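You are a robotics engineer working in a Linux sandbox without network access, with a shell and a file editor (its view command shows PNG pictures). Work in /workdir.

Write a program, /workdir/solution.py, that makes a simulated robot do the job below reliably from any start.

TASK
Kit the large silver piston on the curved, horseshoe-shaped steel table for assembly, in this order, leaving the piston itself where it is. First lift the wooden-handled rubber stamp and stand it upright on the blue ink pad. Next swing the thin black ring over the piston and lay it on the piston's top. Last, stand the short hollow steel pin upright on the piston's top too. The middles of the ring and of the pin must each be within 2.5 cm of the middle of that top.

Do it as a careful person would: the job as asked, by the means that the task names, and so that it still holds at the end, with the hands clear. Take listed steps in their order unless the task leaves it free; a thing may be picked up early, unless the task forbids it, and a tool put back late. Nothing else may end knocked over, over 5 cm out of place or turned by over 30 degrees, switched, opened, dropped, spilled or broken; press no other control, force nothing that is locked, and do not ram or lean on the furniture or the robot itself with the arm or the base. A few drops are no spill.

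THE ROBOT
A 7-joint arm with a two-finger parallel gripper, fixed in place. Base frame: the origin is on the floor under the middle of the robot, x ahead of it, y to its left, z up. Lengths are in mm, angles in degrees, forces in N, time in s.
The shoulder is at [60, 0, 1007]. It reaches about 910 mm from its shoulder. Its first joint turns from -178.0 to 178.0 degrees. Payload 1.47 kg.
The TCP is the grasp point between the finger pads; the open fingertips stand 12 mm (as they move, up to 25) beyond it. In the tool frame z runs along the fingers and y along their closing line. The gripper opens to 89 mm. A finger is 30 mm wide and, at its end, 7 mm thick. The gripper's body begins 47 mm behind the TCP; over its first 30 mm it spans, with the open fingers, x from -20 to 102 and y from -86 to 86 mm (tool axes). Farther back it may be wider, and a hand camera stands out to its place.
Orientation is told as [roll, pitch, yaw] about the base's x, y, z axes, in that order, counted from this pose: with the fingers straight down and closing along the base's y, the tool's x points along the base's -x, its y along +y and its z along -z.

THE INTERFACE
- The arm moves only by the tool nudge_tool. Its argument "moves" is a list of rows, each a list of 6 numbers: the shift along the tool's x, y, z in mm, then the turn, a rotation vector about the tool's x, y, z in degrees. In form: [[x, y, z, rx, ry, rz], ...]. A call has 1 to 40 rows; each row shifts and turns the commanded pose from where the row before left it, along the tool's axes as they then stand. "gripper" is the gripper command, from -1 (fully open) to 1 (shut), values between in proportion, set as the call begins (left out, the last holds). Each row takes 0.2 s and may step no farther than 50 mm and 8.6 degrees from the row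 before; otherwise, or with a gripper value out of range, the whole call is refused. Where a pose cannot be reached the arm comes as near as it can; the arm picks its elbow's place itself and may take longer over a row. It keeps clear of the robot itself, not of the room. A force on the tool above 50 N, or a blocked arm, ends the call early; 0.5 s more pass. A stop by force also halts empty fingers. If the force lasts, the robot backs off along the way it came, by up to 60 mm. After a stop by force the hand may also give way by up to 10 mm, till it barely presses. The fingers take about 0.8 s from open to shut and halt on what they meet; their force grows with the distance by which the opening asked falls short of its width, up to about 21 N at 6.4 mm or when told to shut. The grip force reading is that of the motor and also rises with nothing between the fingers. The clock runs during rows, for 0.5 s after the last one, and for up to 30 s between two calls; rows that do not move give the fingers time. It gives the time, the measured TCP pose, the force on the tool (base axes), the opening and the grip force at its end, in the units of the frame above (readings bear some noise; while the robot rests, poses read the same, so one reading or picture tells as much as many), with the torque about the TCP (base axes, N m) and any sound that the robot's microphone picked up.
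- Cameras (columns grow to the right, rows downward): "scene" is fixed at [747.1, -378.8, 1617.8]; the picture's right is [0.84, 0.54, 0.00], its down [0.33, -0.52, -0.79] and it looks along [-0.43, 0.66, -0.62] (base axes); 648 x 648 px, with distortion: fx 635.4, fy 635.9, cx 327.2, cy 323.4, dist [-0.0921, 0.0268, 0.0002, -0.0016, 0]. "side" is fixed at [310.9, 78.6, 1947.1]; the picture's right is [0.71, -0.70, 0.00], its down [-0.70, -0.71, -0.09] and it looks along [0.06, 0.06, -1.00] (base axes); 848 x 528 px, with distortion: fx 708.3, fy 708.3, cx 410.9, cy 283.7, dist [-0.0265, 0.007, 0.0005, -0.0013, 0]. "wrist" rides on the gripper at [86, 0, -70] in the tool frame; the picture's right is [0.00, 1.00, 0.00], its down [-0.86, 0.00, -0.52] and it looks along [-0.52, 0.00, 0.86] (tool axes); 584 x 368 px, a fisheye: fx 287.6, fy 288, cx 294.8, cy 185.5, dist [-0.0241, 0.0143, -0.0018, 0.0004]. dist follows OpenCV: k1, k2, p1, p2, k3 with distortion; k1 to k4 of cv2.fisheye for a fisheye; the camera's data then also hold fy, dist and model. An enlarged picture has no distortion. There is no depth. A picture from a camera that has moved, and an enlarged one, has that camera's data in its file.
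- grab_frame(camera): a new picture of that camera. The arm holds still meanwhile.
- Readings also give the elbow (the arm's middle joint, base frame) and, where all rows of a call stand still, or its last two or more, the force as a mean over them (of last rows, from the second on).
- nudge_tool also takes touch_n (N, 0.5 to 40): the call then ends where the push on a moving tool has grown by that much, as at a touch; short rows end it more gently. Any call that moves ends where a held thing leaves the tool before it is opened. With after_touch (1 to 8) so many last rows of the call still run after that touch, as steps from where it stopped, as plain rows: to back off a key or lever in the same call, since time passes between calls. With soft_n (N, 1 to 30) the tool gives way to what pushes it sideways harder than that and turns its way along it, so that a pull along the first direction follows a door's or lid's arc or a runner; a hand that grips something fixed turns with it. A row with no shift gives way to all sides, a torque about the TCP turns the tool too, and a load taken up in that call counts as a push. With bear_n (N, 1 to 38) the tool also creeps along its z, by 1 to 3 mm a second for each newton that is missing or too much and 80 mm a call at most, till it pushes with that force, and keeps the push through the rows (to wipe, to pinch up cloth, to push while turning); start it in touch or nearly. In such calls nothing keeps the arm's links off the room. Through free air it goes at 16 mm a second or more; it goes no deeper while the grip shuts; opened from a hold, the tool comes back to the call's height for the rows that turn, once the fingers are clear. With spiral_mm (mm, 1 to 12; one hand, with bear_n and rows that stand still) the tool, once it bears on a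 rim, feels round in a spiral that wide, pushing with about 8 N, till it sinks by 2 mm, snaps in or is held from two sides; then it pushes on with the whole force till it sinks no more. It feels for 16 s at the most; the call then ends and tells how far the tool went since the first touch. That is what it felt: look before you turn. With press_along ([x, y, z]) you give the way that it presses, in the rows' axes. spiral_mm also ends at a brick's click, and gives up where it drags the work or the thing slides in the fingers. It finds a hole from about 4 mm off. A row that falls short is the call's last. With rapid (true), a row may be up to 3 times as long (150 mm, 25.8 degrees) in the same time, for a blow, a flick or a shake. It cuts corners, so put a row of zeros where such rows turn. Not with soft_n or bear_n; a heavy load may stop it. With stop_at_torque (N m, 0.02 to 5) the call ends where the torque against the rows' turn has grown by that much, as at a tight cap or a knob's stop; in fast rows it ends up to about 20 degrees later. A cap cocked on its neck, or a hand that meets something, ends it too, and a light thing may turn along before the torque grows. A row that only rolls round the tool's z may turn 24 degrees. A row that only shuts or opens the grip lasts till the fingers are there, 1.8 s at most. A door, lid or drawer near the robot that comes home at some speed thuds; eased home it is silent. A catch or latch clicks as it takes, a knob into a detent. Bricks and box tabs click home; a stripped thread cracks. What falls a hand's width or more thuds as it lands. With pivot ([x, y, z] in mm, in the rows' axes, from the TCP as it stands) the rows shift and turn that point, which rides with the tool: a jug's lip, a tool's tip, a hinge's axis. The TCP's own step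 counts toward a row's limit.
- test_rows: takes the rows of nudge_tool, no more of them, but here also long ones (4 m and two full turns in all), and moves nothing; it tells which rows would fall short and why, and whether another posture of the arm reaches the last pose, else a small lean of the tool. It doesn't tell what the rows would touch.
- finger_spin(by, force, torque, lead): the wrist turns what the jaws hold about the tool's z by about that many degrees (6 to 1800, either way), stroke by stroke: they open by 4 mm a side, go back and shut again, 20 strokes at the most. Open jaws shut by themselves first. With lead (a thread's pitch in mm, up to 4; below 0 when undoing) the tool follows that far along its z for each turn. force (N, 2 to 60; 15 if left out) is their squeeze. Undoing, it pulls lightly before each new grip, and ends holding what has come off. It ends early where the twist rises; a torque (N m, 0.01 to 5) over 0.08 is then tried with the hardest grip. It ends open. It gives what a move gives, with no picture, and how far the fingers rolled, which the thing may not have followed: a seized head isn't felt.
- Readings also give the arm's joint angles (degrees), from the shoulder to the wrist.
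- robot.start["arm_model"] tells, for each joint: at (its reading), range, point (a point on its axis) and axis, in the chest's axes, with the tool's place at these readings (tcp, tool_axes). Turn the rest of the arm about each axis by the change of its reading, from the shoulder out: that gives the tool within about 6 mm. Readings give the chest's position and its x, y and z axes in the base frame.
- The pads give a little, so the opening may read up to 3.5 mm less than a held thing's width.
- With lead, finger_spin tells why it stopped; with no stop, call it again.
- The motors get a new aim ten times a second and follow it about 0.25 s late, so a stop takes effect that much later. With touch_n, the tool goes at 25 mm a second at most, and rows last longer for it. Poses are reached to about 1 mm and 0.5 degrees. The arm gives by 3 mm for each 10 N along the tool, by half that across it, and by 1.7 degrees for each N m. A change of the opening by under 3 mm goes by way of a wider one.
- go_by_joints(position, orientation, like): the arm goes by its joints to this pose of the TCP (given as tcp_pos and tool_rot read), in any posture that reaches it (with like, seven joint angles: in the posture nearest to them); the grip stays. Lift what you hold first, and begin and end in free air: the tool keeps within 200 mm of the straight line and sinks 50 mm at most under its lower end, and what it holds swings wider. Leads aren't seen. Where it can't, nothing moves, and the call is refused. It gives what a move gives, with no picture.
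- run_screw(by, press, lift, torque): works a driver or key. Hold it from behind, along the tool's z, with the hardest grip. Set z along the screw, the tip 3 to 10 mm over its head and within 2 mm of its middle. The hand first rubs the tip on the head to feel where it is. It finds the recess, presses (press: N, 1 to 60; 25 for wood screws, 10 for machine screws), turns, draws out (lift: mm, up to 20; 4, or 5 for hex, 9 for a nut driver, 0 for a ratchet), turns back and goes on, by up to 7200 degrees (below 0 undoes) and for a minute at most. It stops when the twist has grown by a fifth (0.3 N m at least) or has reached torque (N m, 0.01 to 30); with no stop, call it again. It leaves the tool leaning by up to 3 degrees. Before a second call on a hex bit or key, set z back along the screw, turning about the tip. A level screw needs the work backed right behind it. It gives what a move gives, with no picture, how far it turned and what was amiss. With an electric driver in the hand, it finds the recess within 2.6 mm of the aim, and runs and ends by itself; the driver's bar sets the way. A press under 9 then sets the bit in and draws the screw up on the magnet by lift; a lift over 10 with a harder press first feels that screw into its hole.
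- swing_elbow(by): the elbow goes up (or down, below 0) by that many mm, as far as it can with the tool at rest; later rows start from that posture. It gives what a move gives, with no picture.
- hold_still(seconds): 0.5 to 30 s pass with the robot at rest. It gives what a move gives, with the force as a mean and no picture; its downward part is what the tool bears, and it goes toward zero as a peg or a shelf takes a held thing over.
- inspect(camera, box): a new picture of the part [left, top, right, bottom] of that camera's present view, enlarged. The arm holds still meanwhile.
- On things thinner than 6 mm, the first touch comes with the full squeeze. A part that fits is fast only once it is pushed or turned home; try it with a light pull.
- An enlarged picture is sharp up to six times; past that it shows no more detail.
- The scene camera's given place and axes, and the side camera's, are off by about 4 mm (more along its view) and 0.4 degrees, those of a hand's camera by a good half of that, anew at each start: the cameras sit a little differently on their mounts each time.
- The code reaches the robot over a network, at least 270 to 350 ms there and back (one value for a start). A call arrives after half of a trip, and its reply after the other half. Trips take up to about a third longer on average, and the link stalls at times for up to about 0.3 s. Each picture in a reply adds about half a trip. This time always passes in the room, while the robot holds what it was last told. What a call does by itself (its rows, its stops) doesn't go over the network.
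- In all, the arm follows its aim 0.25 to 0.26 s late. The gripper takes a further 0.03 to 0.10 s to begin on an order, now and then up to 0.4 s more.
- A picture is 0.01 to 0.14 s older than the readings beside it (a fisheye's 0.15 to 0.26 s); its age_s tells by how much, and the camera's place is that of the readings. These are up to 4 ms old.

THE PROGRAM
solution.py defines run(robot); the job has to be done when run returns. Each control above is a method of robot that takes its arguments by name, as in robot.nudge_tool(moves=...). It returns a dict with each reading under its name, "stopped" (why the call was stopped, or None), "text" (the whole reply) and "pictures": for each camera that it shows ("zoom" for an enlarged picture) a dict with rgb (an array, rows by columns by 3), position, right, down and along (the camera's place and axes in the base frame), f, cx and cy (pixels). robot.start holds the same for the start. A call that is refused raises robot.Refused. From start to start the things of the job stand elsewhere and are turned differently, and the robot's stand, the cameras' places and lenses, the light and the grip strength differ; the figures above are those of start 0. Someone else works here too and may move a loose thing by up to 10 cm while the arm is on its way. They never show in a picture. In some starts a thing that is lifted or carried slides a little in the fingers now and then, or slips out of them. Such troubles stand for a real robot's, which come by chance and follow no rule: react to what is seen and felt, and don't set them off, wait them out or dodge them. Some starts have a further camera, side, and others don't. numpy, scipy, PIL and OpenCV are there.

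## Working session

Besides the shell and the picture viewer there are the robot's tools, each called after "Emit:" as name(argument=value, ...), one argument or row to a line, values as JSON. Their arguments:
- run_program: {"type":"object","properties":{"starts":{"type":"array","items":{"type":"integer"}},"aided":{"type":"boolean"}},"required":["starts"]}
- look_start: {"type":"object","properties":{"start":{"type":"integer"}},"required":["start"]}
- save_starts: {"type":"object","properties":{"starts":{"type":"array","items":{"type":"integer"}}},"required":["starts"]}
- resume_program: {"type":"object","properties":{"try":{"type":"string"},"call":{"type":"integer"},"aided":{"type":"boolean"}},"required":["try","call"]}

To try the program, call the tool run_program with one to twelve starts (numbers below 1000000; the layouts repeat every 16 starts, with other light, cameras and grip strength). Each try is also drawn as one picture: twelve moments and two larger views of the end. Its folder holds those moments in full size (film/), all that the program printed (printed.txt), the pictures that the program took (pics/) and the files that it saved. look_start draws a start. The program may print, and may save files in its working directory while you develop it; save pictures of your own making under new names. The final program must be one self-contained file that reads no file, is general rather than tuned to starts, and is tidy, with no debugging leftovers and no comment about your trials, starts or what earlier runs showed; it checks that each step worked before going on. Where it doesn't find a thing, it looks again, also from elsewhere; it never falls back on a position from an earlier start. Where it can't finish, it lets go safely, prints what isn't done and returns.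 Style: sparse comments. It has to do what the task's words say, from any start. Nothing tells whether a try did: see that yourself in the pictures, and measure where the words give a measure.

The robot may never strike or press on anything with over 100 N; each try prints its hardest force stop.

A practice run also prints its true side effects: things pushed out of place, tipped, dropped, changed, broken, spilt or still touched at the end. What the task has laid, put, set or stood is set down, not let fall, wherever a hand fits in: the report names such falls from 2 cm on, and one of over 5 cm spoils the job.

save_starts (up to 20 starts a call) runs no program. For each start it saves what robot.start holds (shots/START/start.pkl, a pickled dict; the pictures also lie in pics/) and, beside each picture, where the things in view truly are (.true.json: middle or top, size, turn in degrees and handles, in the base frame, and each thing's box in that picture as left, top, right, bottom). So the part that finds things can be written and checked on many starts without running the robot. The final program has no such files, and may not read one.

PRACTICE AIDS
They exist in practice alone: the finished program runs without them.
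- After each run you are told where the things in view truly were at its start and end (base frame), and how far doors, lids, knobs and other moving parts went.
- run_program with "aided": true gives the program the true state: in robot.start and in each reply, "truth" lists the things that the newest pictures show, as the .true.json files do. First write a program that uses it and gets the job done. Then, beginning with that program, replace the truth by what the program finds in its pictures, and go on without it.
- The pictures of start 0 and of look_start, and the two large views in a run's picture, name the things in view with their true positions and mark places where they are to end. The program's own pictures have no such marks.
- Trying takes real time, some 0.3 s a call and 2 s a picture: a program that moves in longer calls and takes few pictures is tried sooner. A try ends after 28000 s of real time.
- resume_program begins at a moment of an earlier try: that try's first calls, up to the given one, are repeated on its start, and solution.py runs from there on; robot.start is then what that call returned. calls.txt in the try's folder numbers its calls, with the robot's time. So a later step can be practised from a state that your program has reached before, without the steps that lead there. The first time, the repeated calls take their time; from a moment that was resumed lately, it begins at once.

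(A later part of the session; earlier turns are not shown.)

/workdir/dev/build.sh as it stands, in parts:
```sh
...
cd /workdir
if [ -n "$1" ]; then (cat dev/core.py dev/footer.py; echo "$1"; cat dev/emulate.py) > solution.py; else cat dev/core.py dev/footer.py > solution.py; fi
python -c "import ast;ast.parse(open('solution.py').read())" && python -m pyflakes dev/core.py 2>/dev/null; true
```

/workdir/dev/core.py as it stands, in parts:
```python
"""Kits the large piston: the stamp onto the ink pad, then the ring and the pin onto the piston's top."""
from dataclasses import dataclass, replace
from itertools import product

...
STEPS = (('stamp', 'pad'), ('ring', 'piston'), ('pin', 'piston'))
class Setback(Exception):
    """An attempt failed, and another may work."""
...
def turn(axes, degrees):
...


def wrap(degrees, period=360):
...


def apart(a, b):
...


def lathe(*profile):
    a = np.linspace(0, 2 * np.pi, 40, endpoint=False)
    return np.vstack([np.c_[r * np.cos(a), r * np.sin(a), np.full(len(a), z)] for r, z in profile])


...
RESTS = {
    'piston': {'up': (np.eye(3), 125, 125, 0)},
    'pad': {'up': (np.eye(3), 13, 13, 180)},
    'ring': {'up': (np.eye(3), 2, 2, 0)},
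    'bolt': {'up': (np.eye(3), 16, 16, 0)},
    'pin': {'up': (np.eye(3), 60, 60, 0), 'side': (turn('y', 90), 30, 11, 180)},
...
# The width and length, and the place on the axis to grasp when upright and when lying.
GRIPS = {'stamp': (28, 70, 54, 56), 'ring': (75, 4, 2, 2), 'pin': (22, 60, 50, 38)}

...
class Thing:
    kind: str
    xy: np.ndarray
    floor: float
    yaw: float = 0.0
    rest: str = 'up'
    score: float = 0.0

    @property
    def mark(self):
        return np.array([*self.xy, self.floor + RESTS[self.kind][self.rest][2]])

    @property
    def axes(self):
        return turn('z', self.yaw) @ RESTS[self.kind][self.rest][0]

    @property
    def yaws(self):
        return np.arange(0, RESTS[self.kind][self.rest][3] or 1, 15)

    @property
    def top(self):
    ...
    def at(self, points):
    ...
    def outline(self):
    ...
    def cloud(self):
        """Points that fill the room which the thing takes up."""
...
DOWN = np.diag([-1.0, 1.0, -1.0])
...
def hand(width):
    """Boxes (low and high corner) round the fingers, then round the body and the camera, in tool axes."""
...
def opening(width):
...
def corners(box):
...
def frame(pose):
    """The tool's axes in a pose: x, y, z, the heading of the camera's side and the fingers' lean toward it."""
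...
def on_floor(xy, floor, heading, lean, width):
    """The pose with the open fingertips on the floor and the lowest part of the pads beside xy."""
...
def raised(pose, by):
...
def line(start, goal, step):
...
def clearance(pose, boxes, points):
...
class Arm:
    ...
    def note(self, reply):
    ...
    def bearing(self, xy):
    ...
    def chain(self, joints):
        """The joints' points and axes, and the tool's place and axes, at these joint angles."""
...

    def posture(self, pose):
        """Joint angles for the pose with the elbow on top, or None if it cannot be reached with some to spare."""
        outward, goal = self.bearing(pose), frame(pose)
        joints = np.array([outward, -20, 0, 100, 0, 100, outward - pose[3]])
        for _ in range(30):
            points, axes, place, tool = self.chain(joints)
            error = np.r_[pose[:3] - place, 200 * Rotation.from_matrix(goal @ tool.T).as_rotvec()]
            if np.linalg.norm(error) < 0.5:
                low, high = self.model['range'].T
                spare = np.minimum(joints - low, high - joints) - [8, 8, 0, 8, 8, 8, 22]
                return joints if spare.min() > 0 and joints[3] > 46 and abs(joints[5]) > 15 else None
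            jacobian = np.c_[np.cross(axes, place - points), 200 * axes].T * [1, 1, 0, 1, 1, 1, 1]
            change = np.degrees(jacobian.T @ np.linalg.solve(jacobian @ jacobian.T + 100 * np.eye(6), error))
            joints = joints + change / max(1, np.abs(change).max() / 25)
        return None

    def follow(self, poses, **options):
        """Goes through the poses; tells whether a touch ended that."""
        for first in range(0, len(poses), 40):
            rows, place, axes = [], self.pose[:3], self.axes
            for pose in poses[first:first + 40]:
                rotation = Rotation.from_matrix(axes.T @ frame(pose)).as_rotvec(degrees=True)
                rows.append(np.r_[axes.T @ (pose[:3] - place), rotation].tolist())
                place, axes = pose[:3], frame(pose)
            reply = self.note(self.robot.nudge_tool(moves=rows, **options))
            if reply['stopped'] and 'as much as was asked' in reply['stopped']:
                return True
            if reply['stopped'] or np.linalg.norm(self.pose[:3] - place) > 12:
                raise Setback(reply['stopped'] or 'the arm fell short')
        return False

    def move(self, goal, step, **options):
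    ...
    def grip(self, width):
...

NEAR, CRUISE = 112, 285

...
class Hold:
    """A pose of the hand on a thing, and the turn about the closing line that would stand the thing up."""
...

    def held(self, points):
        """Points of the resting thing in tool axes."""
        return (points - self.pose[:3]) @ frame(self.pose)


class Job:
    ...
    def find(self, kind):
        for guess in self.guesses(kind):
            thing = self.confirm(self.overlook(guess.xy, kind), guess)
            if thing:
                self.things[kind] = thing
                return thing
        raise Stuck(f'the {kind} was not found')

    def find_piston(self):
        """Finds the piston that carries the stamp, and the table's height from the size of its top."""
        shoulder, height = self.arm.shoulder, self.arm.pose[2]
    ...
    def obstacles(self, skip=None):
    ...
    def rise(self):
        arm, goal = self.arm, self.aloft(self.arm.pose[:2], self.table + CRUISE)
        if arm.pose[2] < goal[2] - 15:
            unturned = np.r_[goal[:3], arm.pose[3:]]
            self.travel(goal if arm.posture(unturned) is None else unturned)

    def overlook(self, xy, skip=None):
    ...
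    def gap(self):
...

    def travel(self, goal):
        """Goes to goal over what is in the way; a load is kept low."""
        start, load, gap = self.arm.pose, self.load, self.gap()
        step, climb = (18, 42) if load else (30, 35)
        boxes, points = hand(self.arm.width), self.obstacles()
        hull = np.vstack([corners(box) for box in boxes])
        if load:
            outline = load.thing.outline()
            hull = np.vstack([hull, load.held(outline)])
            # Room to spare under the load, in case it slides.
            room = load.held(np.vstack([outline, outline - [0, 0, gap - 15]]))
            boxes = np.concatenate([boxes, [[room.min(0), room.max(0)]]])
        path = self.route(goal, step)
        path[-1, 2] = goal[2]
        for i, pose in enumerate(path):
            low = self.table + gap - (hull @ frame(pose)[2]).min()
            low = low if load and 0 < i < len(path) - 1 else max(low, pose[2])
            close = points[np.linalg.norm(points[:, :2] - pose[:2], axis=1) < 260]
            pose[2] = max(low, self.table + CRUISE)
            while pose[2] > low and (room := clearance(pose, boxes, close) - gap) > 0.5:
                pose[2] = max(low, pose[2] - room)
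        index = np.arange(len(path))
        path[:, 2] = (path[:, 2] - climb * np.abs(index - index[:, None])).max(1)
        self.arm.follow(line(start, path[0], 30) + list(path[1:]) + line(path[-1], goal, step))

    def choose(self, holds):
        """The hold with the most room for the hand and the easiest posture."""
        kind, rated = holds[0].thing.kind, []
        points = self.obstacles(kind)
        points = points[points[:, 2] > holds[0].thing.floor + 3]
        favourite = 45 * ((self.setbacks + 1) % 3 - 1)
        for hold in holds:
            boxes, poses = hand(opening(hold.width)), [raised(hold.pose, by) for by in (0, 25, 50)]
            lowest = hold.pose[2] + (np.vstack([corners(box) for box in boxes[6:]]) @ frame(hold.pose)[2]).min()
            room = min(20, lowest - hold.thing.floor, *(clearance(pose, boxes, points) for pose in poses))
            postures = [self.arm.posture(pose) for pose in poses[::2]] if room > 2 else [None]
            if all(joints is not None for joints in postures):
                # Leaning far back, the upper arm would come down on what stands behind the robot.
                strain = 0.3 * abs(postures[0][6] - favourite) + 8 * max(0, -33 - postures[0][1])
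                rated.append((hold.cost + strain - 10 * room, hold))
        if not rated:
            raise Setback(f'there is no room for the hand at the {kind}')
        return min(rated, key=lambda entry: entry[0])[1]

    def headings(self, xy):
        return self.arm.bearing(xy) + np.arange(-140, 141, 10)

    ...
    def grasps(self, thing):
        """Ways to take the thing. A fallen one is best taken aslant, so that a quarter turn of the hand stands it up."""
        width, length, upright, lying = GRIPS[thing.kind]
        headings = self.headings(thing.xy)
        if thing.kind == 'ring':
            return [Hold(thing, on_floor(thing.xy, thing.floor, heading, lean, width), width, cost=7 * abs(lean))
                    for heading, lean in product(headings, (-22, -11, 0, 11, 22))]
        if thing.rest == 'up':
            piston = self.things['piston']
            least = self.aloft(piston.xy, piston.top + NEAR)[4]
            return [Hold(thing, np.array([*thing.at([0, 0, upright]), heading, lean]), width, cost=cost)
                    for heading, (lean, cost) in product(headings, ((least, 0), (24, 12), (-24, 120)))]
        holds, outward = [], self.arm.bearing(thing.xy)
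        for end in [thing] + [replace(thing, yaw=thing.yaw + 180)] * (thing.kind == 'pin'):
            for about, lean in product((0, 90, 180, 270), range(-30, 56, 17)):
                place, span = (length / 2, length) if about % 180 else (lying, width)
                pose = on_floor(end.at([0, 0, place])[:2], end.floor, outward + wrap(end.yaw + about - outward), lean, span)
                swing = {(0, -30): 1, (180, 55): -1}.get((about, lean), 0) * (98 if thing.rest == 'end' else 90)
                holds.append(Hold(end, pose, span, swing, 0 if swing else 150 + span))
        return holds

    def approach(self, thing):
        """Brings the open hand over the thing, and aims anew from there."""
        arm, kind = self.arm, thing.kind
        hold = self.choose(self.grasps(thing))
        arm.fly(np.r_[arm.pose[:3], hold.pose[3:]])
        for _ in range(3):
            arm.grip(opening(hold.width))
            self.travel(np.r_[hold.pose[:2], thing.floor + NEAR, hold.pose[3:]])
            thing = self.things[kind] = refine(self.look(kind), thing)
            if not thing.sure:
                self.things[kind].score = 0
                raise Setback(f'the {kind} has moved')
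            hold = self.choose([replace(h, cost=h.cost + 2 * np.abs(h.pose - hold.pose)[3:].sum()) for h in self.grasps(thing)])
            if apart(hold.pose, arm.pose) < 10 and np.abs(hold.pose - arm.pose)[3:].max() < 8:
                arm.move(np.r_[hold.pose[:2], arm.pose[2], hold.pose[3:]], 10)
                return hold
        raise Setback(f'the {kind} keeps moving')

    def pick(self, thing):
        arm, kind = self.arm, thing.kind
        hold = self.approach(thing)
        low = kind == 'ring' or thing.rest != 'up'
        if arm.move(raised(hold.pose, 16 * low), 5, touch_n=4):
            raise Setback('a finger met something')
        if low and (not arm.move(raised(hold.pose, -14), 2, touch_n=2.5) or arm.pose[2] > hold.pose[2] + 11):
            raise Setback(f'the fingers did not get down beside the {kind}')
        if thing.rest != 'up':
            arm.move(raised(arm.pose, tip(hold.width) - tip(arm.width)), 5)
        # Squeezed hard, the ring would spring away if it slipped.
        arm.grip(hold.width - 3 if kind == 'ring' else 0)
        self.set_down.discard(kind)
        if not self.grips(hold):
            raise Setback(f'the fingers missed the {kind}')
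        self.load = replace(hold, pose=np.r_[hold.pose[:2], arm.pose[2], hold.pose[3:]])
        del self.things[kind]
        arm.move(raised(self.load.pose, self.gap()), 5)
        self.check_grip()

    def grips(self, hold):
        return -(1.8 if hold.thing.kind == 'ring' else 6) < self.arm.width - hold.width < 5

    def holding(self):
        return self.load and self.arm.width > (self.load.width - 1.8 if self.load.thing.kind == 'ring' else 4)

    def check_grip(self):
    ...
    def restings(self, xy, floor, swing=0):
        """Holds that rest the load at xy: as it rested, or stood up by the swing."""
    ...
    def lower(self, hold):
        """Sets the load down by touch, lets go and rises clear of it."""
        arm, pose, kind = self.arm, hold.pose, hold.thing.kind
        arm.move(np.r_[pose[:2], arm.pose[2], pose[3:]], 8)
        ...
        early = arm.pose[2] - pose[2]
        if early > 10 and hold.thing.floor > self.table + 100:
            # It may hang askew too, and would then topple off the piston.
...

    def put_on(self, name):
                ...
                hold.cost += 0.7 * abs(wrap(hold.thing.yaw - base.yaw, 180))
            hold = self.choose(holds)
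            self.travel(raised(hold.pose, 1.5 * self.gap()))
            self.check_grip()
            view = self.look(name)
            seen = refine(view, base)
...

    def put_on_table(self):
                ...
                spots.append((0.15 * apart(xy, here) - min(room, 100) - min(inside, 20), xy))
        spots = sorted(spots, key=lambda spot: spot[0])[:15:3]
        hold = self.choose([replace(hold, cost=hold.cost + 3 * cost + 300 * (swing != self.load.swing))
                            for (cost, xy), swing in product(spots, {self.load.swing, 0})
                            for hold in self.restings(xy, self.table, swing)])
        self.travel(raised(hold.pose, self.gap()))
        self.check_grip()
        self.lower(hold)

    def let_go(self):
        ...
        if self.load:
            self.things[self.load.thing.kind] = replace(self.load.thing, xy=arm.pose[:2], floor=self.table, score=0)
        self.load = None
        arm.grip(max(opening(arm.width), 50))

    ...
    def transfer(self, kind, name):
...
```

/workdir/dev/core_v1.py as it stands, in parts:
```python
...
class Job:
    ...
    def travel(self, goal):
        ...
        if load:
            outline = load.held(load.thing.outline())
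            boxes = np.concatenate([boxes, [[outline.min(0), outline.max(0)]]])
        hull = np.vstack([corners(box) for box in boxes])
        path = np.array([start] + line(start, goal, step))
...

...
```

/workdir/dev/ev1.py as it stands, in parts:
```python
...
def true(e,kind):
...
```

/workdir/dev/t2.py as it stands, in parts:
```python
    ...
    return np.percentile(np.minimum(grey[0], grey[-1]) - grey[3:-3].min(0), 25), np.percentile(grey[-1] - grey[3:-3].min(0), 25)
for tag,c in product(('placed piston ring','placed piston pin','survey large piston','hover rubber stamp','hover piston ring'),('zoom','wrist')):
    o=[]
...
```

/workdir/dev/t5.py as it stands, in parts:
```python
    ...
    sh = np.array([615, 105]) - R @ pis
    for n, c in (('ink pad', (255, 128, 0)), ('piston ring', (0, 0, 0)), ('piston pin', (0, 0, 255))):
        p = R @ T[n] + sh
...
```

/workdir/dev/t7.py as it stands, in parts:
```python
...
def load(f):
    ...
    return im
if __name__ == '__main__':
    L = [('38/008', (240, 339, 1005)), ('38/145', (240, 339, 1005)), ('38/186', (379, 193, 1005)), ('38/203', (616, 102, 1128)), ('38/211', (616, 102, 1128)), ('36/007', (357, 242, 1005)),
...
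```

```bash
cd /workdir; cp dev/core.py dev/core_v2.py; python - <<'EOF'
import re
s = open('dev/core.py').read()
def sub(a, b):
    global s
    assert s.count(a) == 1, (s.count(a), a)
    s = s.replace(a, b)
sub("GRIPS = {'stamp': (28, 70, 54, 56), 'ring': (75, 4, 2, 2), 'pin': (22, 60, 50, 38)}",
    "GRIPS = {'stamp': (28, 70, 52, 56), 'ring': (75, 4, 2, 2), 'pin': (22, 60, 42, 38)}")
a = s.index("    def posture(self, pose):"); b = s.index("    def follow(self, poses, **options):")
s = s[:a] + '''    def towards(self, joints, pose, free=1):
        """The joint angles after one least step toward the pose, and how far off they were."""
        points, axes, place, tool = self.chain(joints)
        error = np.r_[pose[:3] - place, 200 * Rotation.from_matrix(frame(pose) @ tool.T).as_rotvec()]
        jacobian = np.c_[np.cross(axes, place - points), 200 * axes].T * free
        change = np.degrees(jacobian.T @ np.linalg.solve(jacobian @ jacobian.T + 100 * np.eye(6), error))
        return joints + change / max(1, np.abs(change).max() / 25), np.linalg.norm(error)

    def spare(self, joints):
        """The degrees left before an end stop, a straight elbow or wrist, or an upper arm that leans into the room behind."""
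        low, high = self.model['range'].T
        ends = np.minimum(joints - low, high - joints) - [2, 2, 2, 2, 2, 2, 12]
        return min(*ends, joints[1] + 44, joints[3] - 38, abs(joints[5]) - 8)

    def posture(self, pose):
        """Joint angles for the pose with the elbow on top, or None if it cannot be reached with some to spare."""
        outward = self.bearing(pose)
        joints = np.array([outward, -20, 0, 100, 0, 100, outward - pose[3]])
        for _ in range(30):
            joints, error = self.towards(joints, pose, [1, 1, 0, 1, 1, 1, 1])
            if error < 0.5:
                return joints if self.spare(joints) > 8 else None
        return None

    def manages(self, poses):
        """Whether the joints can take the tool through the poses from where they are."""
        joints, least = self.joints, min(3, self.spare(self.joints) - 1)
        for pose in poses:
            for _ in range(3):
                joints, error = self.towards(joints, pose)
            if error > 3 or self.spare(joints) < least:
                return False
        return True

''' + s[b:]
sub('''    def held(self, points):''', '''    @property
    def gentle(self):
        """Squeezed hard across its width, the ring would spring away if it slipped."""
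        return self.thing.kind == 'ring' and self.width > 50

    def held(self, points):''')
sub('''            unturned = np.r_[goal[:3], arm.pose[3:]]
            self.travel(goal if arm.posture(unturned) is None else unturned)
''', '''            ways = [self.way(np.r_[goal[:3], turned]) for turned in (arm.pose[3:], [arm.pose[3], goal[4]], goal[3:])]
            arm.follow(next(filter(arm.manages, ways), ways[-1]))
''')
sub('''    def travel(self, goal):
        """Goes to goal over what is in the way; a load is kept low."""''', '''    def way(self, goal):
        """Poses that lead to goal over what is in between; a load is kept low."""''')
sub('''            outline = load.thing.outline()
            hull = np.vstack([hull, load.held(outline)])
            # Room to spare under the load, in case it slides.
            room = load.held(np.vstack([outline, outline - [0, 0, gap - 15]]))
            boxes = np.concatenate([boxes, [[room.min(0), room.max(0)]]])
''', '''            outline = load.held(load.thing.outline())
            hull, boxes = np.vstack([hull, outline]), np.concatenate([boxes, [[outline.min(0), outline.max(0)]]])
''')
sub("low = self.table + gap - (hull", "low = self.table + LIFT - (hull")
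sub("NEAR, CRUISE = 112, 285", "LIFT, NEAR, CRUISE = 15, 112, 285")
sub("        self.arm.follow(line(start, path[0], 30) + list(path[1:]) + line(path[-1], goal, step))",
    "        return line(start, path[0], 30) + list(path[1:]) + line(path[-1], goal, step)")
a = s.index("    def choose(self, holds):"); b = s.index("    def headings(self, xy):")
s = s[:a] + '''    def ranked(self, holds):
        """The possible holds, those with the most room for the hand and the easiest posture first."""
        kind, rated = holds[0].thing.kind, []
        points = self.obstacles(kind)
        points = points[points[:, 2] > holds[0].thing.floor + 3]
        favourite = 45 * ((self.setbacks + 1) % 3 - 1)
        for hold in holds:
            boxes, poses = hand(opening(hold.width)), [raised(hold.pose, by) for by in (0, 25, 50)]
            lowest = hold.pose[2] + (np.vstack([corners(box) for box in boxes[6:]]) @ frame(hold.pose)[2]).min()
            room = min(20, lowest - hold.thing.floor, *(clearance(pose, boxes, points) for pose in poses))
            postures = [self.arm.posture(pose) for pose in poses[::2]] if room > 2 else [None]
            if all(joints is not None for joints in postures):
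                rated.append((hold.cost + 0.3 * abs(postures[0][6] - favourite) - 10 * room, hold))
        return [hold for _, hold in sorted(rated, key=lambda entry: entry[0])]

    def choose(self, holds):
        for hold in self.ranked(holds):
            return hold
        raise Setback(f'there is no room for the hand at the {holds[0].thing.kind}')

    def carry(self, holds, height):
        """Takes the load to this height over the first of the holds that the arm can get to."""
        for hold in islice(holds, 40):
            way = self.way(raised(hold.pose, height))
            if self.arm.manages(way + [hold.pose]):
                self.arm.follow(way)
                self.check_grip()
                return hold
        raise Setback('there is no way to set the load down')

''' + s[b:]
sub("from itertools import product", "from itertools import islice, product")
sub('''            return [Hold(thing, on_floor(thing.xy, thing.floor, heading, lean, width), width, cost=7 * abs(lean))
                    for heading, lean in product(headings, (-22, -11, 0, 11, 22))]
''', '''            # Across the whole ring or, where there is no room for that, by its wall.
            return [Hold(thing, on_floor(thing.xy + turn('z', heading)[:2, 1] * aside, thing.floor, heading, 0, span), span,
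                         cost=2 * abs(aside)) for heading, (aside, span) in product(headings, ((0, width), (-33, 6), (33, 6)))]
''')
a = s.index("        holds, outward = [], self.arm.bearing(thing.xy)\n"); b = s.index("    def approach(self, thing):")
s = s[:a] + '''        holds, outward = [], self.arm.bearing(thing.xy)
        for about, lean in product((0, 90, 180, 270), range(-30, 56, 17)):
            place, span = (length / 2, length) if about % 180 else (lying, width)
            pose = on_floor(thing.at([0, 0, place])[:2], thing.floor, outward + wrap(thing.yaw + about - outward), lean, span)
            swing = {(0, -30): 1, (180, 55): -1}.get((about, lean), 0) * (98 if thing.rest == 'end' else 90)
            holds.append(Hold(thing, pose, span, swing, 0 if swing else 200 + span + abs(lean)))
        return holds

    def rightable(self, thing):
        return thing.rest == 'up' or bool(self.ranked([hold for hold in self.grasps(thing) if hold.swing]))

''' + s[b:]
sub("            self.travel(np.r_[hold.pose[:2], thing.floor + NEAR, hold.pose[3:]])",
    "            arm.follow(self.way(np.r_[hold.pose[:2], thing.floor + NEAR, hold.pose[3:]]))")
sub('''        # Squeezed hard, the ring would spring away if it slipped.
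        arm.grip(hold.width - 3 if kind == 'ring' else 0)
''', '''        arm.grip(hold.width - 3 if hold.gentle else 0)
''')
sub("arm.move(raised(self.load.pose, self.gap()), 5)", "arm.move(raised(self.load.pose, LIFT), 5)")
sub("return -(1.8 if hold.thing.kind == 'ring' else 6) < self.arm.width - hold.width < 5", "return -(1.8 if hold.gentle else 5) < self.arm.width - hold.width < 5")
sub("(self.load.width - 1.8 if self.load.thing.kind == 'ring' else 4)", "(self.load.width - 1.8 if self.load.gentle else 1)")
sub("if early > 10 and", "if early > 7 and")
sub('''            hold = self.choose(holds)
            self.travel(raised(hold.pose, 1.5 * self.gap()))
            self.check_grip()
''', '''            hold = self.carry(self.ranked(holds), self.gap() + 8)
''')
sub('''        hold = self.choose([replace(hold, cost=hold.cost + 3 * cost + 300 * (swing != self.load.swing))
                            for (cost, xy), swing in product(spots, {self.load.swing, 0})
                            for hold in self.restings(xy, self.table, swing)])
        self.travel(raised(hold.pose, self.gap()))
        self.check_grip()
        self.lower(hold)
''', '''        holds = (hold for swing in (self.load.swing, 0) for xy in spots
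                 for hold in self.ranked(self.restings(xy, self.table, swing))[::2] if self.rightable(hold.thing))
        self.lower(self.carry(holds, LIFT + 5))
''')
sub('''        spots = sorted(spots, key=lambda spot: spot[0])[:15:3]
''', '''        spots = spread([xy for _, xy in sorted(spots, key=lambda spot: spot[0])], 45)[:8]
''')
sub('''def lathe(*profile):''', '''def spread(places, distance):
    """The places, without those that lie close to an earlier one."""
    kept = []
    for xy in places:
        if all(apart(xy, other) > distance for other in kept):
            kept.append(xy)
    return kept


def lathe(*profile):''')
sub('''            self.things[self.load.thing.kind] = replace(self.load.thing, xy=arm.pose[:2], floor=self.table, score=0)
''', '''            # The arm runs on a little after it has lost its load.
            thing, back = self.load.thing, self.load.pose[:2] - arm.pose[:2]
            xy = arm.pose[:2] + back * 35 / max(35, np.linalg.norm(back))
            self.things[thing.kind] = replace(thing, xy=xy, floor=self.table, score=0)
''')
sub('''            if thing:
                self.things[kind] = thing
''', '''            if thing:
                if kind == 'pin' and thing.rest == 'side':
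                    # Its ends look alike; the foot is the one that has stayed nearer to where it was.
                    foot = self.things[kind].at([0, 0, 0])
                    thing.yaw += 180 * (apart(thing.at([0, 0, 60]), foot) < apart(thing.at([0, 0, 0]), foot))
                self.things[kind] = thing
''')
open('dev/core.py', 'w').write(s)
EOF
python -m pyflakes dev/core.py; cat shots/0/*.true.json | head -c 1500; ls shots/0 shots/0/pics
```

```text
shots/0:
pics
start.pkl

shots/0/pics:
000_scene.json
000_scene.png
000_scene.true.json
000_side.json
000_side.png
000_side.true.json
000_wrist.json
000_wrist.png
000_wrist.true.json
python3.13: No module named pyflakes
cat: 'shots/0/*.true.json': No such file or directory
```

```bash
cd /workdir; python - <<'EOF'
s = open('dev/core.py').read()
s = s.replace('''def spread(places, distance):
    """The places, without those that lie close to an earlier one."""
    kept = []
    for xy in places:
        if all(apart(xy, other) > distance for other in kept):
            kept.append(xy)
''', '''def spread(places, distance, count):
    """The first places that do not lie close to an earlier one."""
    kept = []
    for xy in places:
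        if len(kept) < count and all(apart(xy, other) > distance for other in kept):
            kept.append(xy)
''').replace("key=lambda spot: spot[0])], 45)[:8]", "key=lambda spot: spot[0])], 45, 8)")
open('dev/core.py', 'w').write(s)
EOF
head -c 900 shots/0/pics/000_side.true.json; echo
cat > dev/mc.py <<'EOF'
import sys, pickle, json, glob, time, numpy as np
sys.path.insert(0, 'dev')
import core
from core import *
NAMES = {'rubber stamp': 'stamp', 'ink pad': 'pad', 'piston ring': 'ring', 'large piston': 'piston', 'piston pin': 'pin'}
def truth(n):
    T = {}
    for f in glob.glob(f'shots/{n}/pics/*.true.json'):
        d = json.load(open(f)); d = d if isinstance(d, list) else next(v for v in d.values() if isinstance(v, list))
        for t in d:
            if t['name'] in NAMES: T[NAMES[t['name']]] = t
    return T
class Fake:
    class Refused(Exception): pass
    def __init__(s, st): s.start = st; s.a = Arm(s); s.minj2 = 0; s.w = 89
    def reply(s, stopped=None):
        _, _, p, R = s.a.chain(s.a.joints); s.minj2 = min(s.minj2, s.a.joints[1])
        r = dict(tcp_pos=p, tool_rot=Rotation.from_matrix(R @ DOWN).as_euler('xyz', degrees=True), grip_width=s.w, stopped=stopped); r['joint angles'] = s.a.joints
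        return r
    def go_by_joints(s, position, orientation, like): s.a.joints = np.array(like); return s.reply()
core.refine = lambda view, thing: replace(thing, score=1)
def follow(self, poses, **o):
    f = self.robot; touch = o.get('touch_n') == 2.5
    if touch: poses = [raised(poses[-1], 13)]
    lo, hi = self.model['range'].T
    for p in poses:
        for _ in range(4): j, e = f.a.towards(f.a.joints, p); f.a.joints = np.clip(j, np.r_[lo[:3], 22, lo[4:]], hi)
        f.minj2 = min(f.minj2, f.a.joints[1])
    self.note(f.reply())
    if np.linalg.norm(self.pose[:3] - poses[-1][:3]) > 12: raise Setback('short')
    return touch
Arm.follow = follow
def grip(self, w): self.robot.w = self.width = w if w else self.robot.hold.width
Arm.grip = grip
class J(Job):
    def look(s, skip=None): return None
    def grips(s, hold): return True
    def approach(s, thing):
        h = s.robot.hold = Job.approach(s, thing); s.log.append(f'G{h.pose[4]:.0f}/{h.swing}/{h.width}'); return h
    def find(s, kind): s.overlook(s.things[kind].xy); return s.things[kind]
    def let_go(s):
        s.log.append('!' + str(sys.exc_info()[1])[:25]); Job.let_go(s)
LINE = np.array([(700, 100), (615,100),(480,125),(380,160),(280,220),(180,290),(100,350)], float)
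if __name__ == '__main__':
  rng = np.random.default_rng(int(sys.argv[1])); picks = []; bad = 0
  for it in range(int(sys.argv[2])):
    n = rng.integers(16); st = pickle.load(open(f'shots/{n}/start.pkl', 'rb')); T = truth(n)
    if len(T) < 5: continue
    f = Fake(st); job = J(f); job.table = 945.; job.log = []
    th = {k: Thing(k, np.array(t['centre'][:2], float), 945., t['yaw'], score=1) for k, t in T.items()}
    R = turn('z', 0 if th['piston'].xy[0] > 300 else -90)[:2, :2]
    th['bolt'] = Thing('bolt', th['piston'].xy + R @ [-127, 95], 945.)
    job.places = [th[k].xy for k in ('ring', 'pin', 'pad')]
    kind = rng.choice(sys.argv[3].split(','))
    th['stamp'] = Thing('stamp', th['pad'].xy, 958., th['pad'].yaw, score=1)
    if kind == 'pin': th['ring'] = Thing('ring', th['piston'].xy, 1068., score=1)
    a, b = th['piston'].xy, th[{'stamp': 'pad'}.get(kind, kind)].xy if kind != 'pin' else th['pin'].xy
    while True:
        xy = a + (b - a) * rng.uniform(0, 1.1) + rng.normal(0, 35, 2)
        t = Thing(kind, xy, 945., rng.uniform(-180, 180), rng.choice(list(RESTS[kind])), score=1)
        if kind == 'ring' and rng.random() < 0.5: t.xy = a + turn('z', rng.normal(0, 40))[:2, :2] @ ((b - a) / apart(a, b)) * rng.uniform(101, 130)
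        others = np.vstack([o.cloud() for k, o in th.items() if k != kind])
        from scipy.spatial import cKDTree
        if apart(t.xy, a) > 75 and cKDTree(others[:, :2]).query(t.outline()[:, :2])[0].min() > 3 and apart(t.xy, th['pad'].xy) > 45: break
    th[kind] = t; job.things = th; t0 = time.process_time()
    try: job.transfer(kind, dict(STEPS)[kind]); ok = True
    except Stuck as e: ok = False
    picks.append(sum(l[0] == 'G' for l in job.log))
    if not ok or f.minj2 < -42 or any(l[0] == '!' for l in job.log) or picks[-1] > 3:
        bad += not ok
        print(n, ok, kind, t.rest, (R.T @ t.xy).round(), round(t.yaw + (0 if R[0,0] > .5 else 90)), 'd', round(apart(t.xy, a)), 'j2', round(f.minj2), ' '.join(job.log[:6]), f'{time.process_time() - t0:.0f}s', flush=True)
  print('n', len(picks), 'bad', bad, np.bincount(picks))
EOF
(timeout 500 python dev/mc.py 1 60 stamp > /tmp/a.txt 2>&1 &  timeout 500 python dev/mc.py 2 80 pin,ring > /tmp/b.txt 2>&1; wait); cat /tmp/a.txt /tmp/b.txt | cut -c1-200
```

```text
{"time_s": 0.0, "things": [{"name": "rubber stamp", "centre": [615.0, 105.0, 1103.0], "size": [54.0, 30.0, 70.0], "yaw": 0.0, "tilt": 0, "foot_top_z": [1068.0, 1138.0], "box": [546, 136, 593, 184]}, {"name": "ink pad", "centre": [266.0, 219.0, 951.0], "size": [90.0, 60.0, 13.0], "yaw": 29.0, "tilt": 0, "foot_top_z": [945.0, 958.0], "box": [290, 261, 348, 334]}, {"name": "piston ring", "centre": [447.0, 122.0, 947.0], "size": [77.0, 77.0, 6.0], "yaw": -75.0, "tilt": 0, "foot_top_z": [944.0, 950.0], "box": [432, 231, 484, 283]}, {"name": "large piston", "centre": [615.0, 105.0, 1007.0], "size": [125.0, 125.0, 125.0], "yaw": 25.0, "tilt": 0, "foot_top_z": [945.0, 1070.0], "box": [506, 114, 617, 226]}, {"name": "piston pin", "centre": [121.0, 239.0, 975.0], "size":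 [22.0, 22.0, 60.0], "yaw": -107.0, "tilt": 0, "foot_top_z": [945.0, 1005.0], "box": [216, 352, 243, 369]}]}
0 True stamp end [298. 136.] 45 d 319 j2 -41 G-30/98/28 !there is no way to set th G-30/98/28 !there is no way to set th G-30/98/28 !there is no way to set th 20s
11 False stamp side [388. 114.] -21 d 228 j2 -28 !there is no room for the  !there is no room for the  !there is no room for the  !there is no room for the  !there is no room for the  !there is no roo
11 False stamp side [493. 141.] 107 d 128 j2 -8 !there is no room for the  !there is no room for the  !there is no room for the  !there is no room for the  !there is no room for the  !there is no room
9 False stamp end [577.  74.] 91 d 94 j2 0 !there is no room for the  !there is no room for the  !there is no room for the  !there is no room for the  !there is no room for the  !there is no room for 
11 True stamp side [494.  96.] 20 d 121 j2 -38 G38/0/70 !there is no way to set th G-30/90/28 G-24/0.0/28 3s
11 False stamp end [538. 190.] -85 d 115 j2 0 !there is no room for the  !there is no room for the  !there is no room for the  !there is no room for the  !there is no room for the  !there is no room f
5 True stamp side [ 87. 321.] -165 d 617 j2 -41 G55/-90/28 !there is no way to set th G55/-90/28 !there is no way to set th G55/-90/28 !there is no way to set th 11s
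11 False stamp side [555. 163.] -103 d 83 j2 0 !there is no room for the  !there is no room for the  !there is no room for the  !there is no room for the  !there is no room for the  !there is no room 
13 False stamp side [585. 124.] 1 d 83 j2 0 !there is no room for the  !there is no room for the  !there is no room for the  !there is no room for the  !there is no room for the  !there is no room for
6 False stamp end [534. 218.] 103 d 139 j2 0 !there is no room for the  !there is no room for the  !there is no room for the  !there is no room for the  !there is no room for the  !there is no room fo
1 True stamp side [-11. 303.] 142 d 656 j2 -41 G-30/90/28 !there is no way to set th G12/0.0/28 3s
4 False stamp side [526. 146.] 162 d 145 j2 -1 !there is no room for the  !there is no room for the  !there is no room for the  !there is no room for the  !there is no room for the  !there is no room 
11 False stamp side [366. 193.] -67 d 264 j2 -25 !there is no room for the  !there is no room for the  !there is no room for the  !there is no room for the  !there is no room for the  !there is no roo
n 60 bad 9 [ 9 20 13 16  1  0  1]
12 False ring up [702. 218.] -144 d 119 j2 0 !there is no room for the  !there is no room for the  !there is no room for the  !there is no room for the  !there is no room for the  !there is no room fo
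11 False pin side [237. 133.] 41 d 379 j2 -35 G-30/90/22 !there is no room for the  !there is no room for the  !there is no room for the  !there is no room for the  !there is no room for the  3s
3 True pin up [578. 188.] -78 d 121 j2 0 G-24/0.0/22 !short !short 1s
3 False pin side [590. 157.] -164 d 91 j2 0 !there is no room for the  !there is no room for the  !there is no room for the  !there is no room for the  !there is no room for the  !there is no room for
15 False pin up [542. 125.] -146 d 76 j2 0 !there is no room for the  !there is no room for the  !there is no room for the  !there is no room for the  !there is no room for the  !there is no room for 
11 False pin side [321. 122.] -64 d 294 j2 -31 G-30/90/22 G-30/90/22 G-30/90/22 !there is no room for the  !there is no room for the  !there is no room for the  7s
14 True pin up [535. 156.] 3 d 95 j2 -1 G-24/0.0/22 !short !short !short 1s
n 80 bad 5 [ 3 64  4  9]
```

```bash
cd /workdir; python - <<'EOF'
s = open('dev/core.py').read()
def sub(a, b):
    global s
    assert s.count(a) == 1, (s.count(a), a)
    s = s.replace(a, b)
sub('''- [2, 2, 2, 2, 2, 2, 12]
        return min(*ends, joints[1] + 44, joints[3] - 38, abs(joints[5]) - 8)''', '''- [4, 4, 4, 4, 4, 4, 18]
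        return min(*ends, joints[1] + 43, joints[3] - 42, abs(joints[5]) - 11)''')
sub("self.spare(joints) > 8", "self.spare(joints) > 4")
sub("min(3, self.spare(self.joints) - 1)", "min(0, self.spare(self.joints) - 1)")
sub('''                rated.append((hold.cost + 0.3 * abs(postures[0][6] - favourite) - 10 * room, hold))
''', '''                strain = 0.3 * abs(postures[0][6] - favourite) + 8 * max(0, -33 - postures[0][1])
                rated.append((hold.cost + strain - 10 * room, hold))
''')
sub("for hold in islice(holds, 40):", "for hold in holds:")
sub("from itertools import islice, product", "from itertools import product")
sub('''    def rightable(self, thing):
        return thing.rest == 'up' or bool(self.ranked([hold for hold in self.grasps(thing) if hold.swing]))
''', '''    def handy(self, thing):
        """Whether the thing can be taken again, and stood up if it lies."""
        return bool(self.ranked([hold for hold in self.grasps(thing) if hold.swing or thing.rest == 'up'][::1 + (thing.rest == 'up')]))
'''.replace("[::1 + (thing.rest == 'up')]", ""))
sub("[::2] if self.rightable(hold.thing))", "[:12:3] if self.handy(hold.thing))")
open('dev/core.py', 'w').write(s)
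EOF
cat > dev/mc0.py <<'EOF'
import sys; sys.path.insert(0, 'dev')
from mc import *
for n in range(16):
    st = pickle.load(open(f'shots/{n}/start.pkl', 'rb')); T = {}
    for m in (n, n + 16): T.update(truth(m))
    if len(T) < 5: print(n, 'missing'); continue
    f = Fake(st); job = J(f); job.table = 945.; job.log = []
    th = {k: Thing(k, np.array(t['centre'][:2], float), 1068. if k == 'stamp' else 945., t['yaw'], score=1) for k, t in T.items()}
    R = turn('z', 0 if th['piston'].xy[0] > 300 else -90)[:2, :2]
    th['bolt'] = Thing('bolt', th['piston'].xy + R @ [-127, 95], 945.)
    job.places = [th[k].xy for k in ('ring', 'pin', 'pad')]; job.things = th; t0 = time.process_time()
    d = {k: (R.T @ th[k].xy).round().tolist() for k in ('piston', 'ring', 'pin', 'pad')}
    try:
        for k, b in STEPS: job.transfer(k, b)
    except Stuck as e: print(e)
    print(n, job.arm.shoulder.round(), d, round(f.minj2), job.log[:5], f'{time.process_time() - t0:.1f}')
EOF
python dev/mc0.py
```

```text
0 [  60.   -0. 1007.] {'piston': [615.0, 105.0], 'ring': [447.0, 122.0], 'pin': [121.0, 239.0], 'pad': [266.0, 219.0]} -43 ['G12/0.0/28', 'G0/0.0/75', 'G24/0.0/22'] 2.3
1 [  60.    0. 1007.] {'piston': [615.0, 105.0], 'ring': [393.0, 108.0], 'pin': [207.0, 218.0], 'pad': [94.0, 329.0]} -39 ['G12/0.0/28', 'G0/0.0/75', 'G12/0.0/22'] 2.5
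2 [  60.   -0. 1007.] {'piston': [665.0, 105.0], 'ring': [460.0, 142.0], 'pin': [175.0, 310.0], 'pad': [330.0, 249.0]} -37 ['G12/0.0/28', 'G0/0.0/75', 'G12/0.0/22'] 2.9
3 [  60.    0. 1007.] {'piston': [665.0, 105.0], 'ring': [442.0, 178.0], 'pin': [376.0, 290.0], 'pad': [229.0, 262.0]} -40 ['G12/0.0/28', 'G0/0.0/75', 'G12/0.0/22'] 2.9
4 [  60.   -0. 1007.] {'piston': [665.0, 105.0], 'ring': [506.0, 84.0], 'pin': [357.0, 242.0], 'pad': [178.0, 308.0]} -30 ['G12/0.0/28', 'G0/0.0/75', 'G12/0.0/22'] 3.5
5 [  60.    0. 1007.] {'piston': [665.0, 105.0], 'ring': [416.0, 172.0], 'pin': [153.0, 254.0], 'pad': [176.0, 357.0]} -33 ['G12/0.0/28', 'G0/0.0/75', 'G12/0.0/22'] 3.1
6 [  60.   -0. 1007.] {'piston': [615.0, 105.0], 'ring': [383.0, 142.0], 'pin': [240.0, 339.0], 'pad': [155.0, 302.0]} -34 ['G12/0.0/28', 'G0/0.0/75', 'G12/0.0/22'] 2.4
7 [  60.    0. 1007.] {'piston': [615.0, 105.0], 'ring': [426.0, 178.0], 'pin': [320.0, 294.0], 'pad': [100.0, 351.0]} -42 ['G12/0.0/28', 'G0/0.0/75', 'G12/0.0/22'] 2.1
8 [  60.   -0. 1007.] {'piston': [665.0, 105.0], 'ring': [399.0, 232.0], 'pin': [509.0, 54.0], 'pad': [243.0, 305.0]} -28 ['G12/0.0/28', 'G0/0.0/75', 'G24/0.0/22'] 3.0
9 [  60.   -0. 1007.] {'piston': [665.0, 105.0], 'ring': [467.0, 154.0], 'pin': [473.0, 56.0], 'pad': [275.0, 174.0]} -33 ['G12/0.0/28', 'G0/0.0/75', 'G12/0.0/22'] 2.9
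10 [  60.    0. 1007.] {'piston': [665.0, 105.0], 'ring': [471.0, 111.0], 'pin': [190.0, 201.0], 'pad': [187.0, 332.0]} -41 ['G12/0.0/28', 'G0/0.0/75', 'G24/0.0/22'] 3.1
11 [  60.   -0. 1007.] {'piston': [615.0, 105.0], 'ring': [274.0, 170.0], 'pin': [188.0, 176.0], 'pad': [421.0, 152.0]} -42 ['G12/0.0/28', 'G0/0.0/6', 'G24/0.0/22'] 2.5
12 [  60.    0. 1007.] {'piston': [665.0, 105.0], 'ring': [473.0, 142.0], 'pin': [295.0, 142.0], 'pad': [260.0, 240.0]} -33 ['G12/0.0/28', 'G0/0.0/75', 'G12/0.0/22'] 3.1
13 [  60.    0. 1007.] {'piston': [665.0, 105.0], 'ring': [289.0, 235.0], 'pin': [406.0, 129.0], 'pad': [167.0, 271.0]} -43 ['G12/0.0/28', 'G0/0.0/75', 'G12/0.0/22'] 3.4
14 [  60.   -0. 1007.] {'piston': [615.0, 105.0], 'ring': [361.0, 124.0], 'pin': [122.0, 263.0], 'pad': [229.0, 248.0]} -41 ['G12/0.0/28', 'G0/0.0/75', 'G24/0.0/22'] 3.3
15 [  60.   -0. 1007.] {'piston': [615.0, 105.0], 'ring': [421.0, 177.0], 'pin': [144.0, 287.0], 'pad': [234.0, 221.0]} -42 ['G12/0.0/28', 'G0/0.0/75', 'G12/0.0/22'] 2.4
```

```bash
cd /workdir; cat > dev/mc1.py <<'EOF'
import sys; sys.path.insert(0, 'dev')
import mc
from mc import *
def dist(a, j, G):
    P, A, _, _ = a.chain(np.array(j, float))
    e = P[3] + A[3] * ((P[4] - P[3]) @ A[3]); c = P[4] + A[4] * ((e - P[4]) @ A[4])
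    pts = np.vstack([np.linspace(P[1], e, 10), np.linspace(e, c, 5), np.linspace(c, P[5], 10)])
    d = np.hypot(np.linalg.norm(pts[:, :2] - G, axis=1), np.maximum(pts[:, 2] - 1140, 0))
    return d.min(), c
st = pickle.load(open('shots/3/start.pkl', 'rb')); f = Fake(st)
print('blocked', [dist(f.a, [50, -55, -30, 159, 0, 0, 0], g) for g in ((-10, -235), (40, -235))])
for j2 in (-35, -40, -43, -50): print(j2, [round(dist(f.a, [j1, j2, 0, j4, 0, 0, 0], (40, -235))[0]) for j1 in (60, 85) for j4 in (100, 130, 160)])
tw = Arm.towards
for n in range(16):
    st = pickle.load(open(f'shots/{n}/start.pkl', 'rb')); T = {}
    for m in (n, n + 16): T.update(truth(m))
    f = Fake(st); job = J(f); job.table = 945.; job.log = []; js = []
    def spy(j, p, free=1):
        r = tw(f.a, j, p, free); js.append(r[0]); return r
    f.a.towards = spy
    th = {k: Thing(k, np.array(t['centre'][:2], float), 1068. if k == 'stamp' else 945., t['yaw'], score=1) for k, t in T.items()}
    R = turn('z', 0 if th['piston'].xy[0] > 300 else -90)[:2, :2]
    th['bolt'] = Thing('bolt', th['piston'].xy + R @ [-127, 95], 945.)
    job.places = [th[k].xy for k in ('ring', 'pin', 'pad')]; job.things = th
    for k, b in STEPS: job.transfer(k, b)
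    d = [min(dist(f.a, j, R @ g)[0] for g in ((-10, -235), (40, -235))) for j in js[3::4]]
    k = np.argmin(d); print(n, round(d[k]), js[3::4][k].round())
EOF
python dev/mc1.py
```

```text
blocked [(np.float64(95.87337751960237), array([ -21.0062041 , -193.59655708, 1279.61010789])), (np.float64(121.44209036531292), array([ -21.0062041 , -193.59655708, 1279.61010789]))]
-35 [171, 171, 171, 159, 159, 159]
-40 [156, 156, 156, 139, 139, 139]
-43 [147, 147, 147, 127, 127, 127]
-50 [128, 128, 128, 97, 97, 97]
0 169 [  45.  -39.   -6.  141.   18.   88. -117.]
1 128 [ 75. -39. -47. 133. -34.  68.  33.]
2 151 [ 73. -37. -12. 136. -17.  74.  58.]
3 219 [ 22. -40.  34. 138.  10.  76.  80.]
4 195 [  45.  -29.   -7.  135.    9.   76. -102.]
5 175 [  64.  -33.    0.  136.    7.   87. -147.]
6 180 [  56.  -32.  -10.  139.    7.   74. -102.]
7 202 [ 49. -27.   0. 131.   0.  64.   0.]
8 231 [ 22. -27.  32. 127.   2.  76.  85.]
9 179 [  50.  -33.  -13.  134.    1.   87. -139.]
10 120 [ 80. -40. -56. 137. -51.  53.  41.]
11 120 [ 79. -42. -38. 128. -43.  72.  53.]
12 200 [  55.  -25.   -8.  127.    4.   87. -143.]
13 192 [ 46. -31.   0. 118.   0.  87.  -0.]
14 180 [-19. -40. -37. 142. -49.  69.  86.]
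15 140 [ 80. -39. -21. 137. -25.  77.  77.]
```

```bash
cd /workdir; sed -i 's/cost=2 \* abs(aside))/cost=4 * abs(aside))/' dev/core.py
python - <<'EOF'
s = open('/workdir/dev/mc.py').read()
s = s.replace("s.log.append('!' + str(sys.exc_info()[1])[:25])", "s.log.append('!' + __import__('traceback').extract_tb(sys.exc_info()[2])[-3].name + ':' + str(sys.exc_info()[1])[:16])")
s = s.replace("' '.join(job.log[:6])", "' '.join(l for i, l in enumerate(job.log[:6]) if i == 0 or l != job.log[i - 1])")
open('/workdir/dev/mc.py', 'w').write(s)
EOF
(timeout 550 python dev/mc.py 1 90 stamp > /tmp/a.txt 2>&1 &  timeout 550 python dev/mc.py 2 130 pin,pin,ring > /tmp/b.txt 2>&1; wait); cat /tmp/a.txt /tmp/b.txt | cut -c1-170
```

```text
7 True stamp up [356. 240.] 18 d 292 j2 -43 G12/0.0/28 1s
11 False stamp side [388. 114.] -21 d 228 j2 -28 !approach:there is no room 0s
11 False stamp side [493. 141.] 107 d 128 j2 -8 !approach:there is no room 0s
9 False stamp end [577.  74.] 91 d 94 j2 0 !approach:there is no room 0s
11 True stamp side [494.  96.] 20 d 121 j2 -34 G38/0/70 !transfer:there is no way  G-30/90/28 G-24/0.0/28 3s
11 False stamp end [538. 190.] -85 d 115 j2 0 !approach:there is no room 0s
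10 True stamp end [572. 160.] -133 d 108 j2 -54 G55/0/70 G55/-98/28 G12/0.0/28 1s
5 True stamp side [ 87. 321.] -165 d 617 j2 -43 G55/-90/28 G12/0.0/28 5s
11 False stamp side [555. 163.] -103 d 83 j2 0 !approach:there is no room 0s
13 False stamp side [585. 124.] 1 d 83 j2 0 !approach:there is no room 0s
6 False stamp end [534. 218.] 103 d 139 j2 0 !approach:there is no room 0s
4 False stamp side [526. 146.] 162 d 145 j2 -1 !approach:there is no room 0s
9 True stamp end [508. 104.] -108 d 157 j2 -42 G4/0/28 G55/-98/28 G12/0.0/28 2s
11 False stamp side [366. 193.] -67 d 264 j2 -25 !approach:there is no room 0s
15 True stamp up [454.  79.] -13 d 163 j2 -42 G24/0.0/28 1s
15 True stamp end [352. 205.] 16 d 281 j2 -43 G4/0/28 G-30/98/28 G12/0.0/28 2s
9 False stamp side [612. 168.] -108 d 83 j2 0 !approach:there is no room 0s
6 True stamp side [197. 194.] -87 d 427 j2 -43 G38/0/70 G-30/90/28 G12/0.0/28 2s
12 True stamp end [401. 129.] -113 d 265 j2 -58 G55/-98/28 !transfer:there is no way  G55/-98/28 !transfer:there is no way  G-30/98/28 G12/0.0/28 35s
15 True stamp up [484. 129.] -33 d 133 j2 -42 G24/0.0/28 0s
n 90 bad 10 [10 31 20 28  1]
8 False pin up [590. 120.] -175 d 76 j2 0 !approach:there is no room 1s
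7 True pin up [518. 171.] -138 d 117 j2 -3 G-24/0.0/22 !overlook:short 0s
15 False pin up [539. 105.] 46 d 76 j2 -1 !approach:there is no room 1s
11 False pin side [157. 106.] 170 d 458 j2 -30 !approach:there is no room 1s
13 False pin side [597. 141.] -70 d 77 j2 0 !approach:there is no room 0s
13 False pin side [587.  83.] 92 d 81 j2 0 !approach:there is no room 0s
7 True ring up [632. 212.] 137 d 108 j2 0 G0/0.0/6 !transfer:there is no way  G0/0.0/75 19s
5 True pin up [565.  74.] 74 d 104 j2 -7 G-24/0.0/22 !overlook:short 1s
11 True pin side [321. 122.] -64 d 294 j2 -43 G-30/90/22 G12/0.0/22 4s
8 False pin side [577.  68.] 112 d 95 j2 -11 G-30/0/60 !transfer:there is no way  G-30/0/60 !transfer:there is no way  G-30/0/60 !transfer:there is no way  27s
13 True pin up [567.  65.] 5 d 105 j2 -7 G-24/0.0/22 !overlook:short 1s
1 True pin side [287. 171.] 70 d 334 j2 -43 G-30/90/22 G12/0.0/22 5s
0 False pin up [538. 127.] -140 d 80 j2 0 !approach:there is no room 1s
9 True pin up [536. 124.] -95 d 131 j2 -2 G-24/0.0/22 !overlook:short 1s
6 True pin up [501. 159.] -99 d 126 j2 -5 G-24/0.0/22 !overlook:short 1s
3 True pin up [606. 168.] 131 d 86 j2 0 G-24/0.0/22 !overlook:short 1s
9 False pin up [584.  96.] -97 d 82 j2 0 !approach:there is no room 1s
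9 True pin up [575.  47.] 48 d 107 j2 -6 G-24/0.0/22 !overlook:short 1s
13 True pin up [594. 146.] 50 d 82 j2 0 G-24/0.0/22 !overlook:short 1s
3 True pin up [584. 144.] 23 d 90 j2 -1 G-24/0.0/22 !overlook:short 1s
4 True pin up [584. 161.] 115 d 98 j2 0 G-24/0.0/22 !overlook:short 1s
13 False ring up [697. 201.] 136 d 101 j2 0 !approach:there is no room 3s
9 True pin up [561.  42.] 59 d 121 j2 0 G-24/0.0/22 !overlook:short 1s
5 False pin side [571. 151.] -87 d 105 j2 0 !approach:there is no room 0s
n 130 bad 10 [ 9 77 27 16  1]
```

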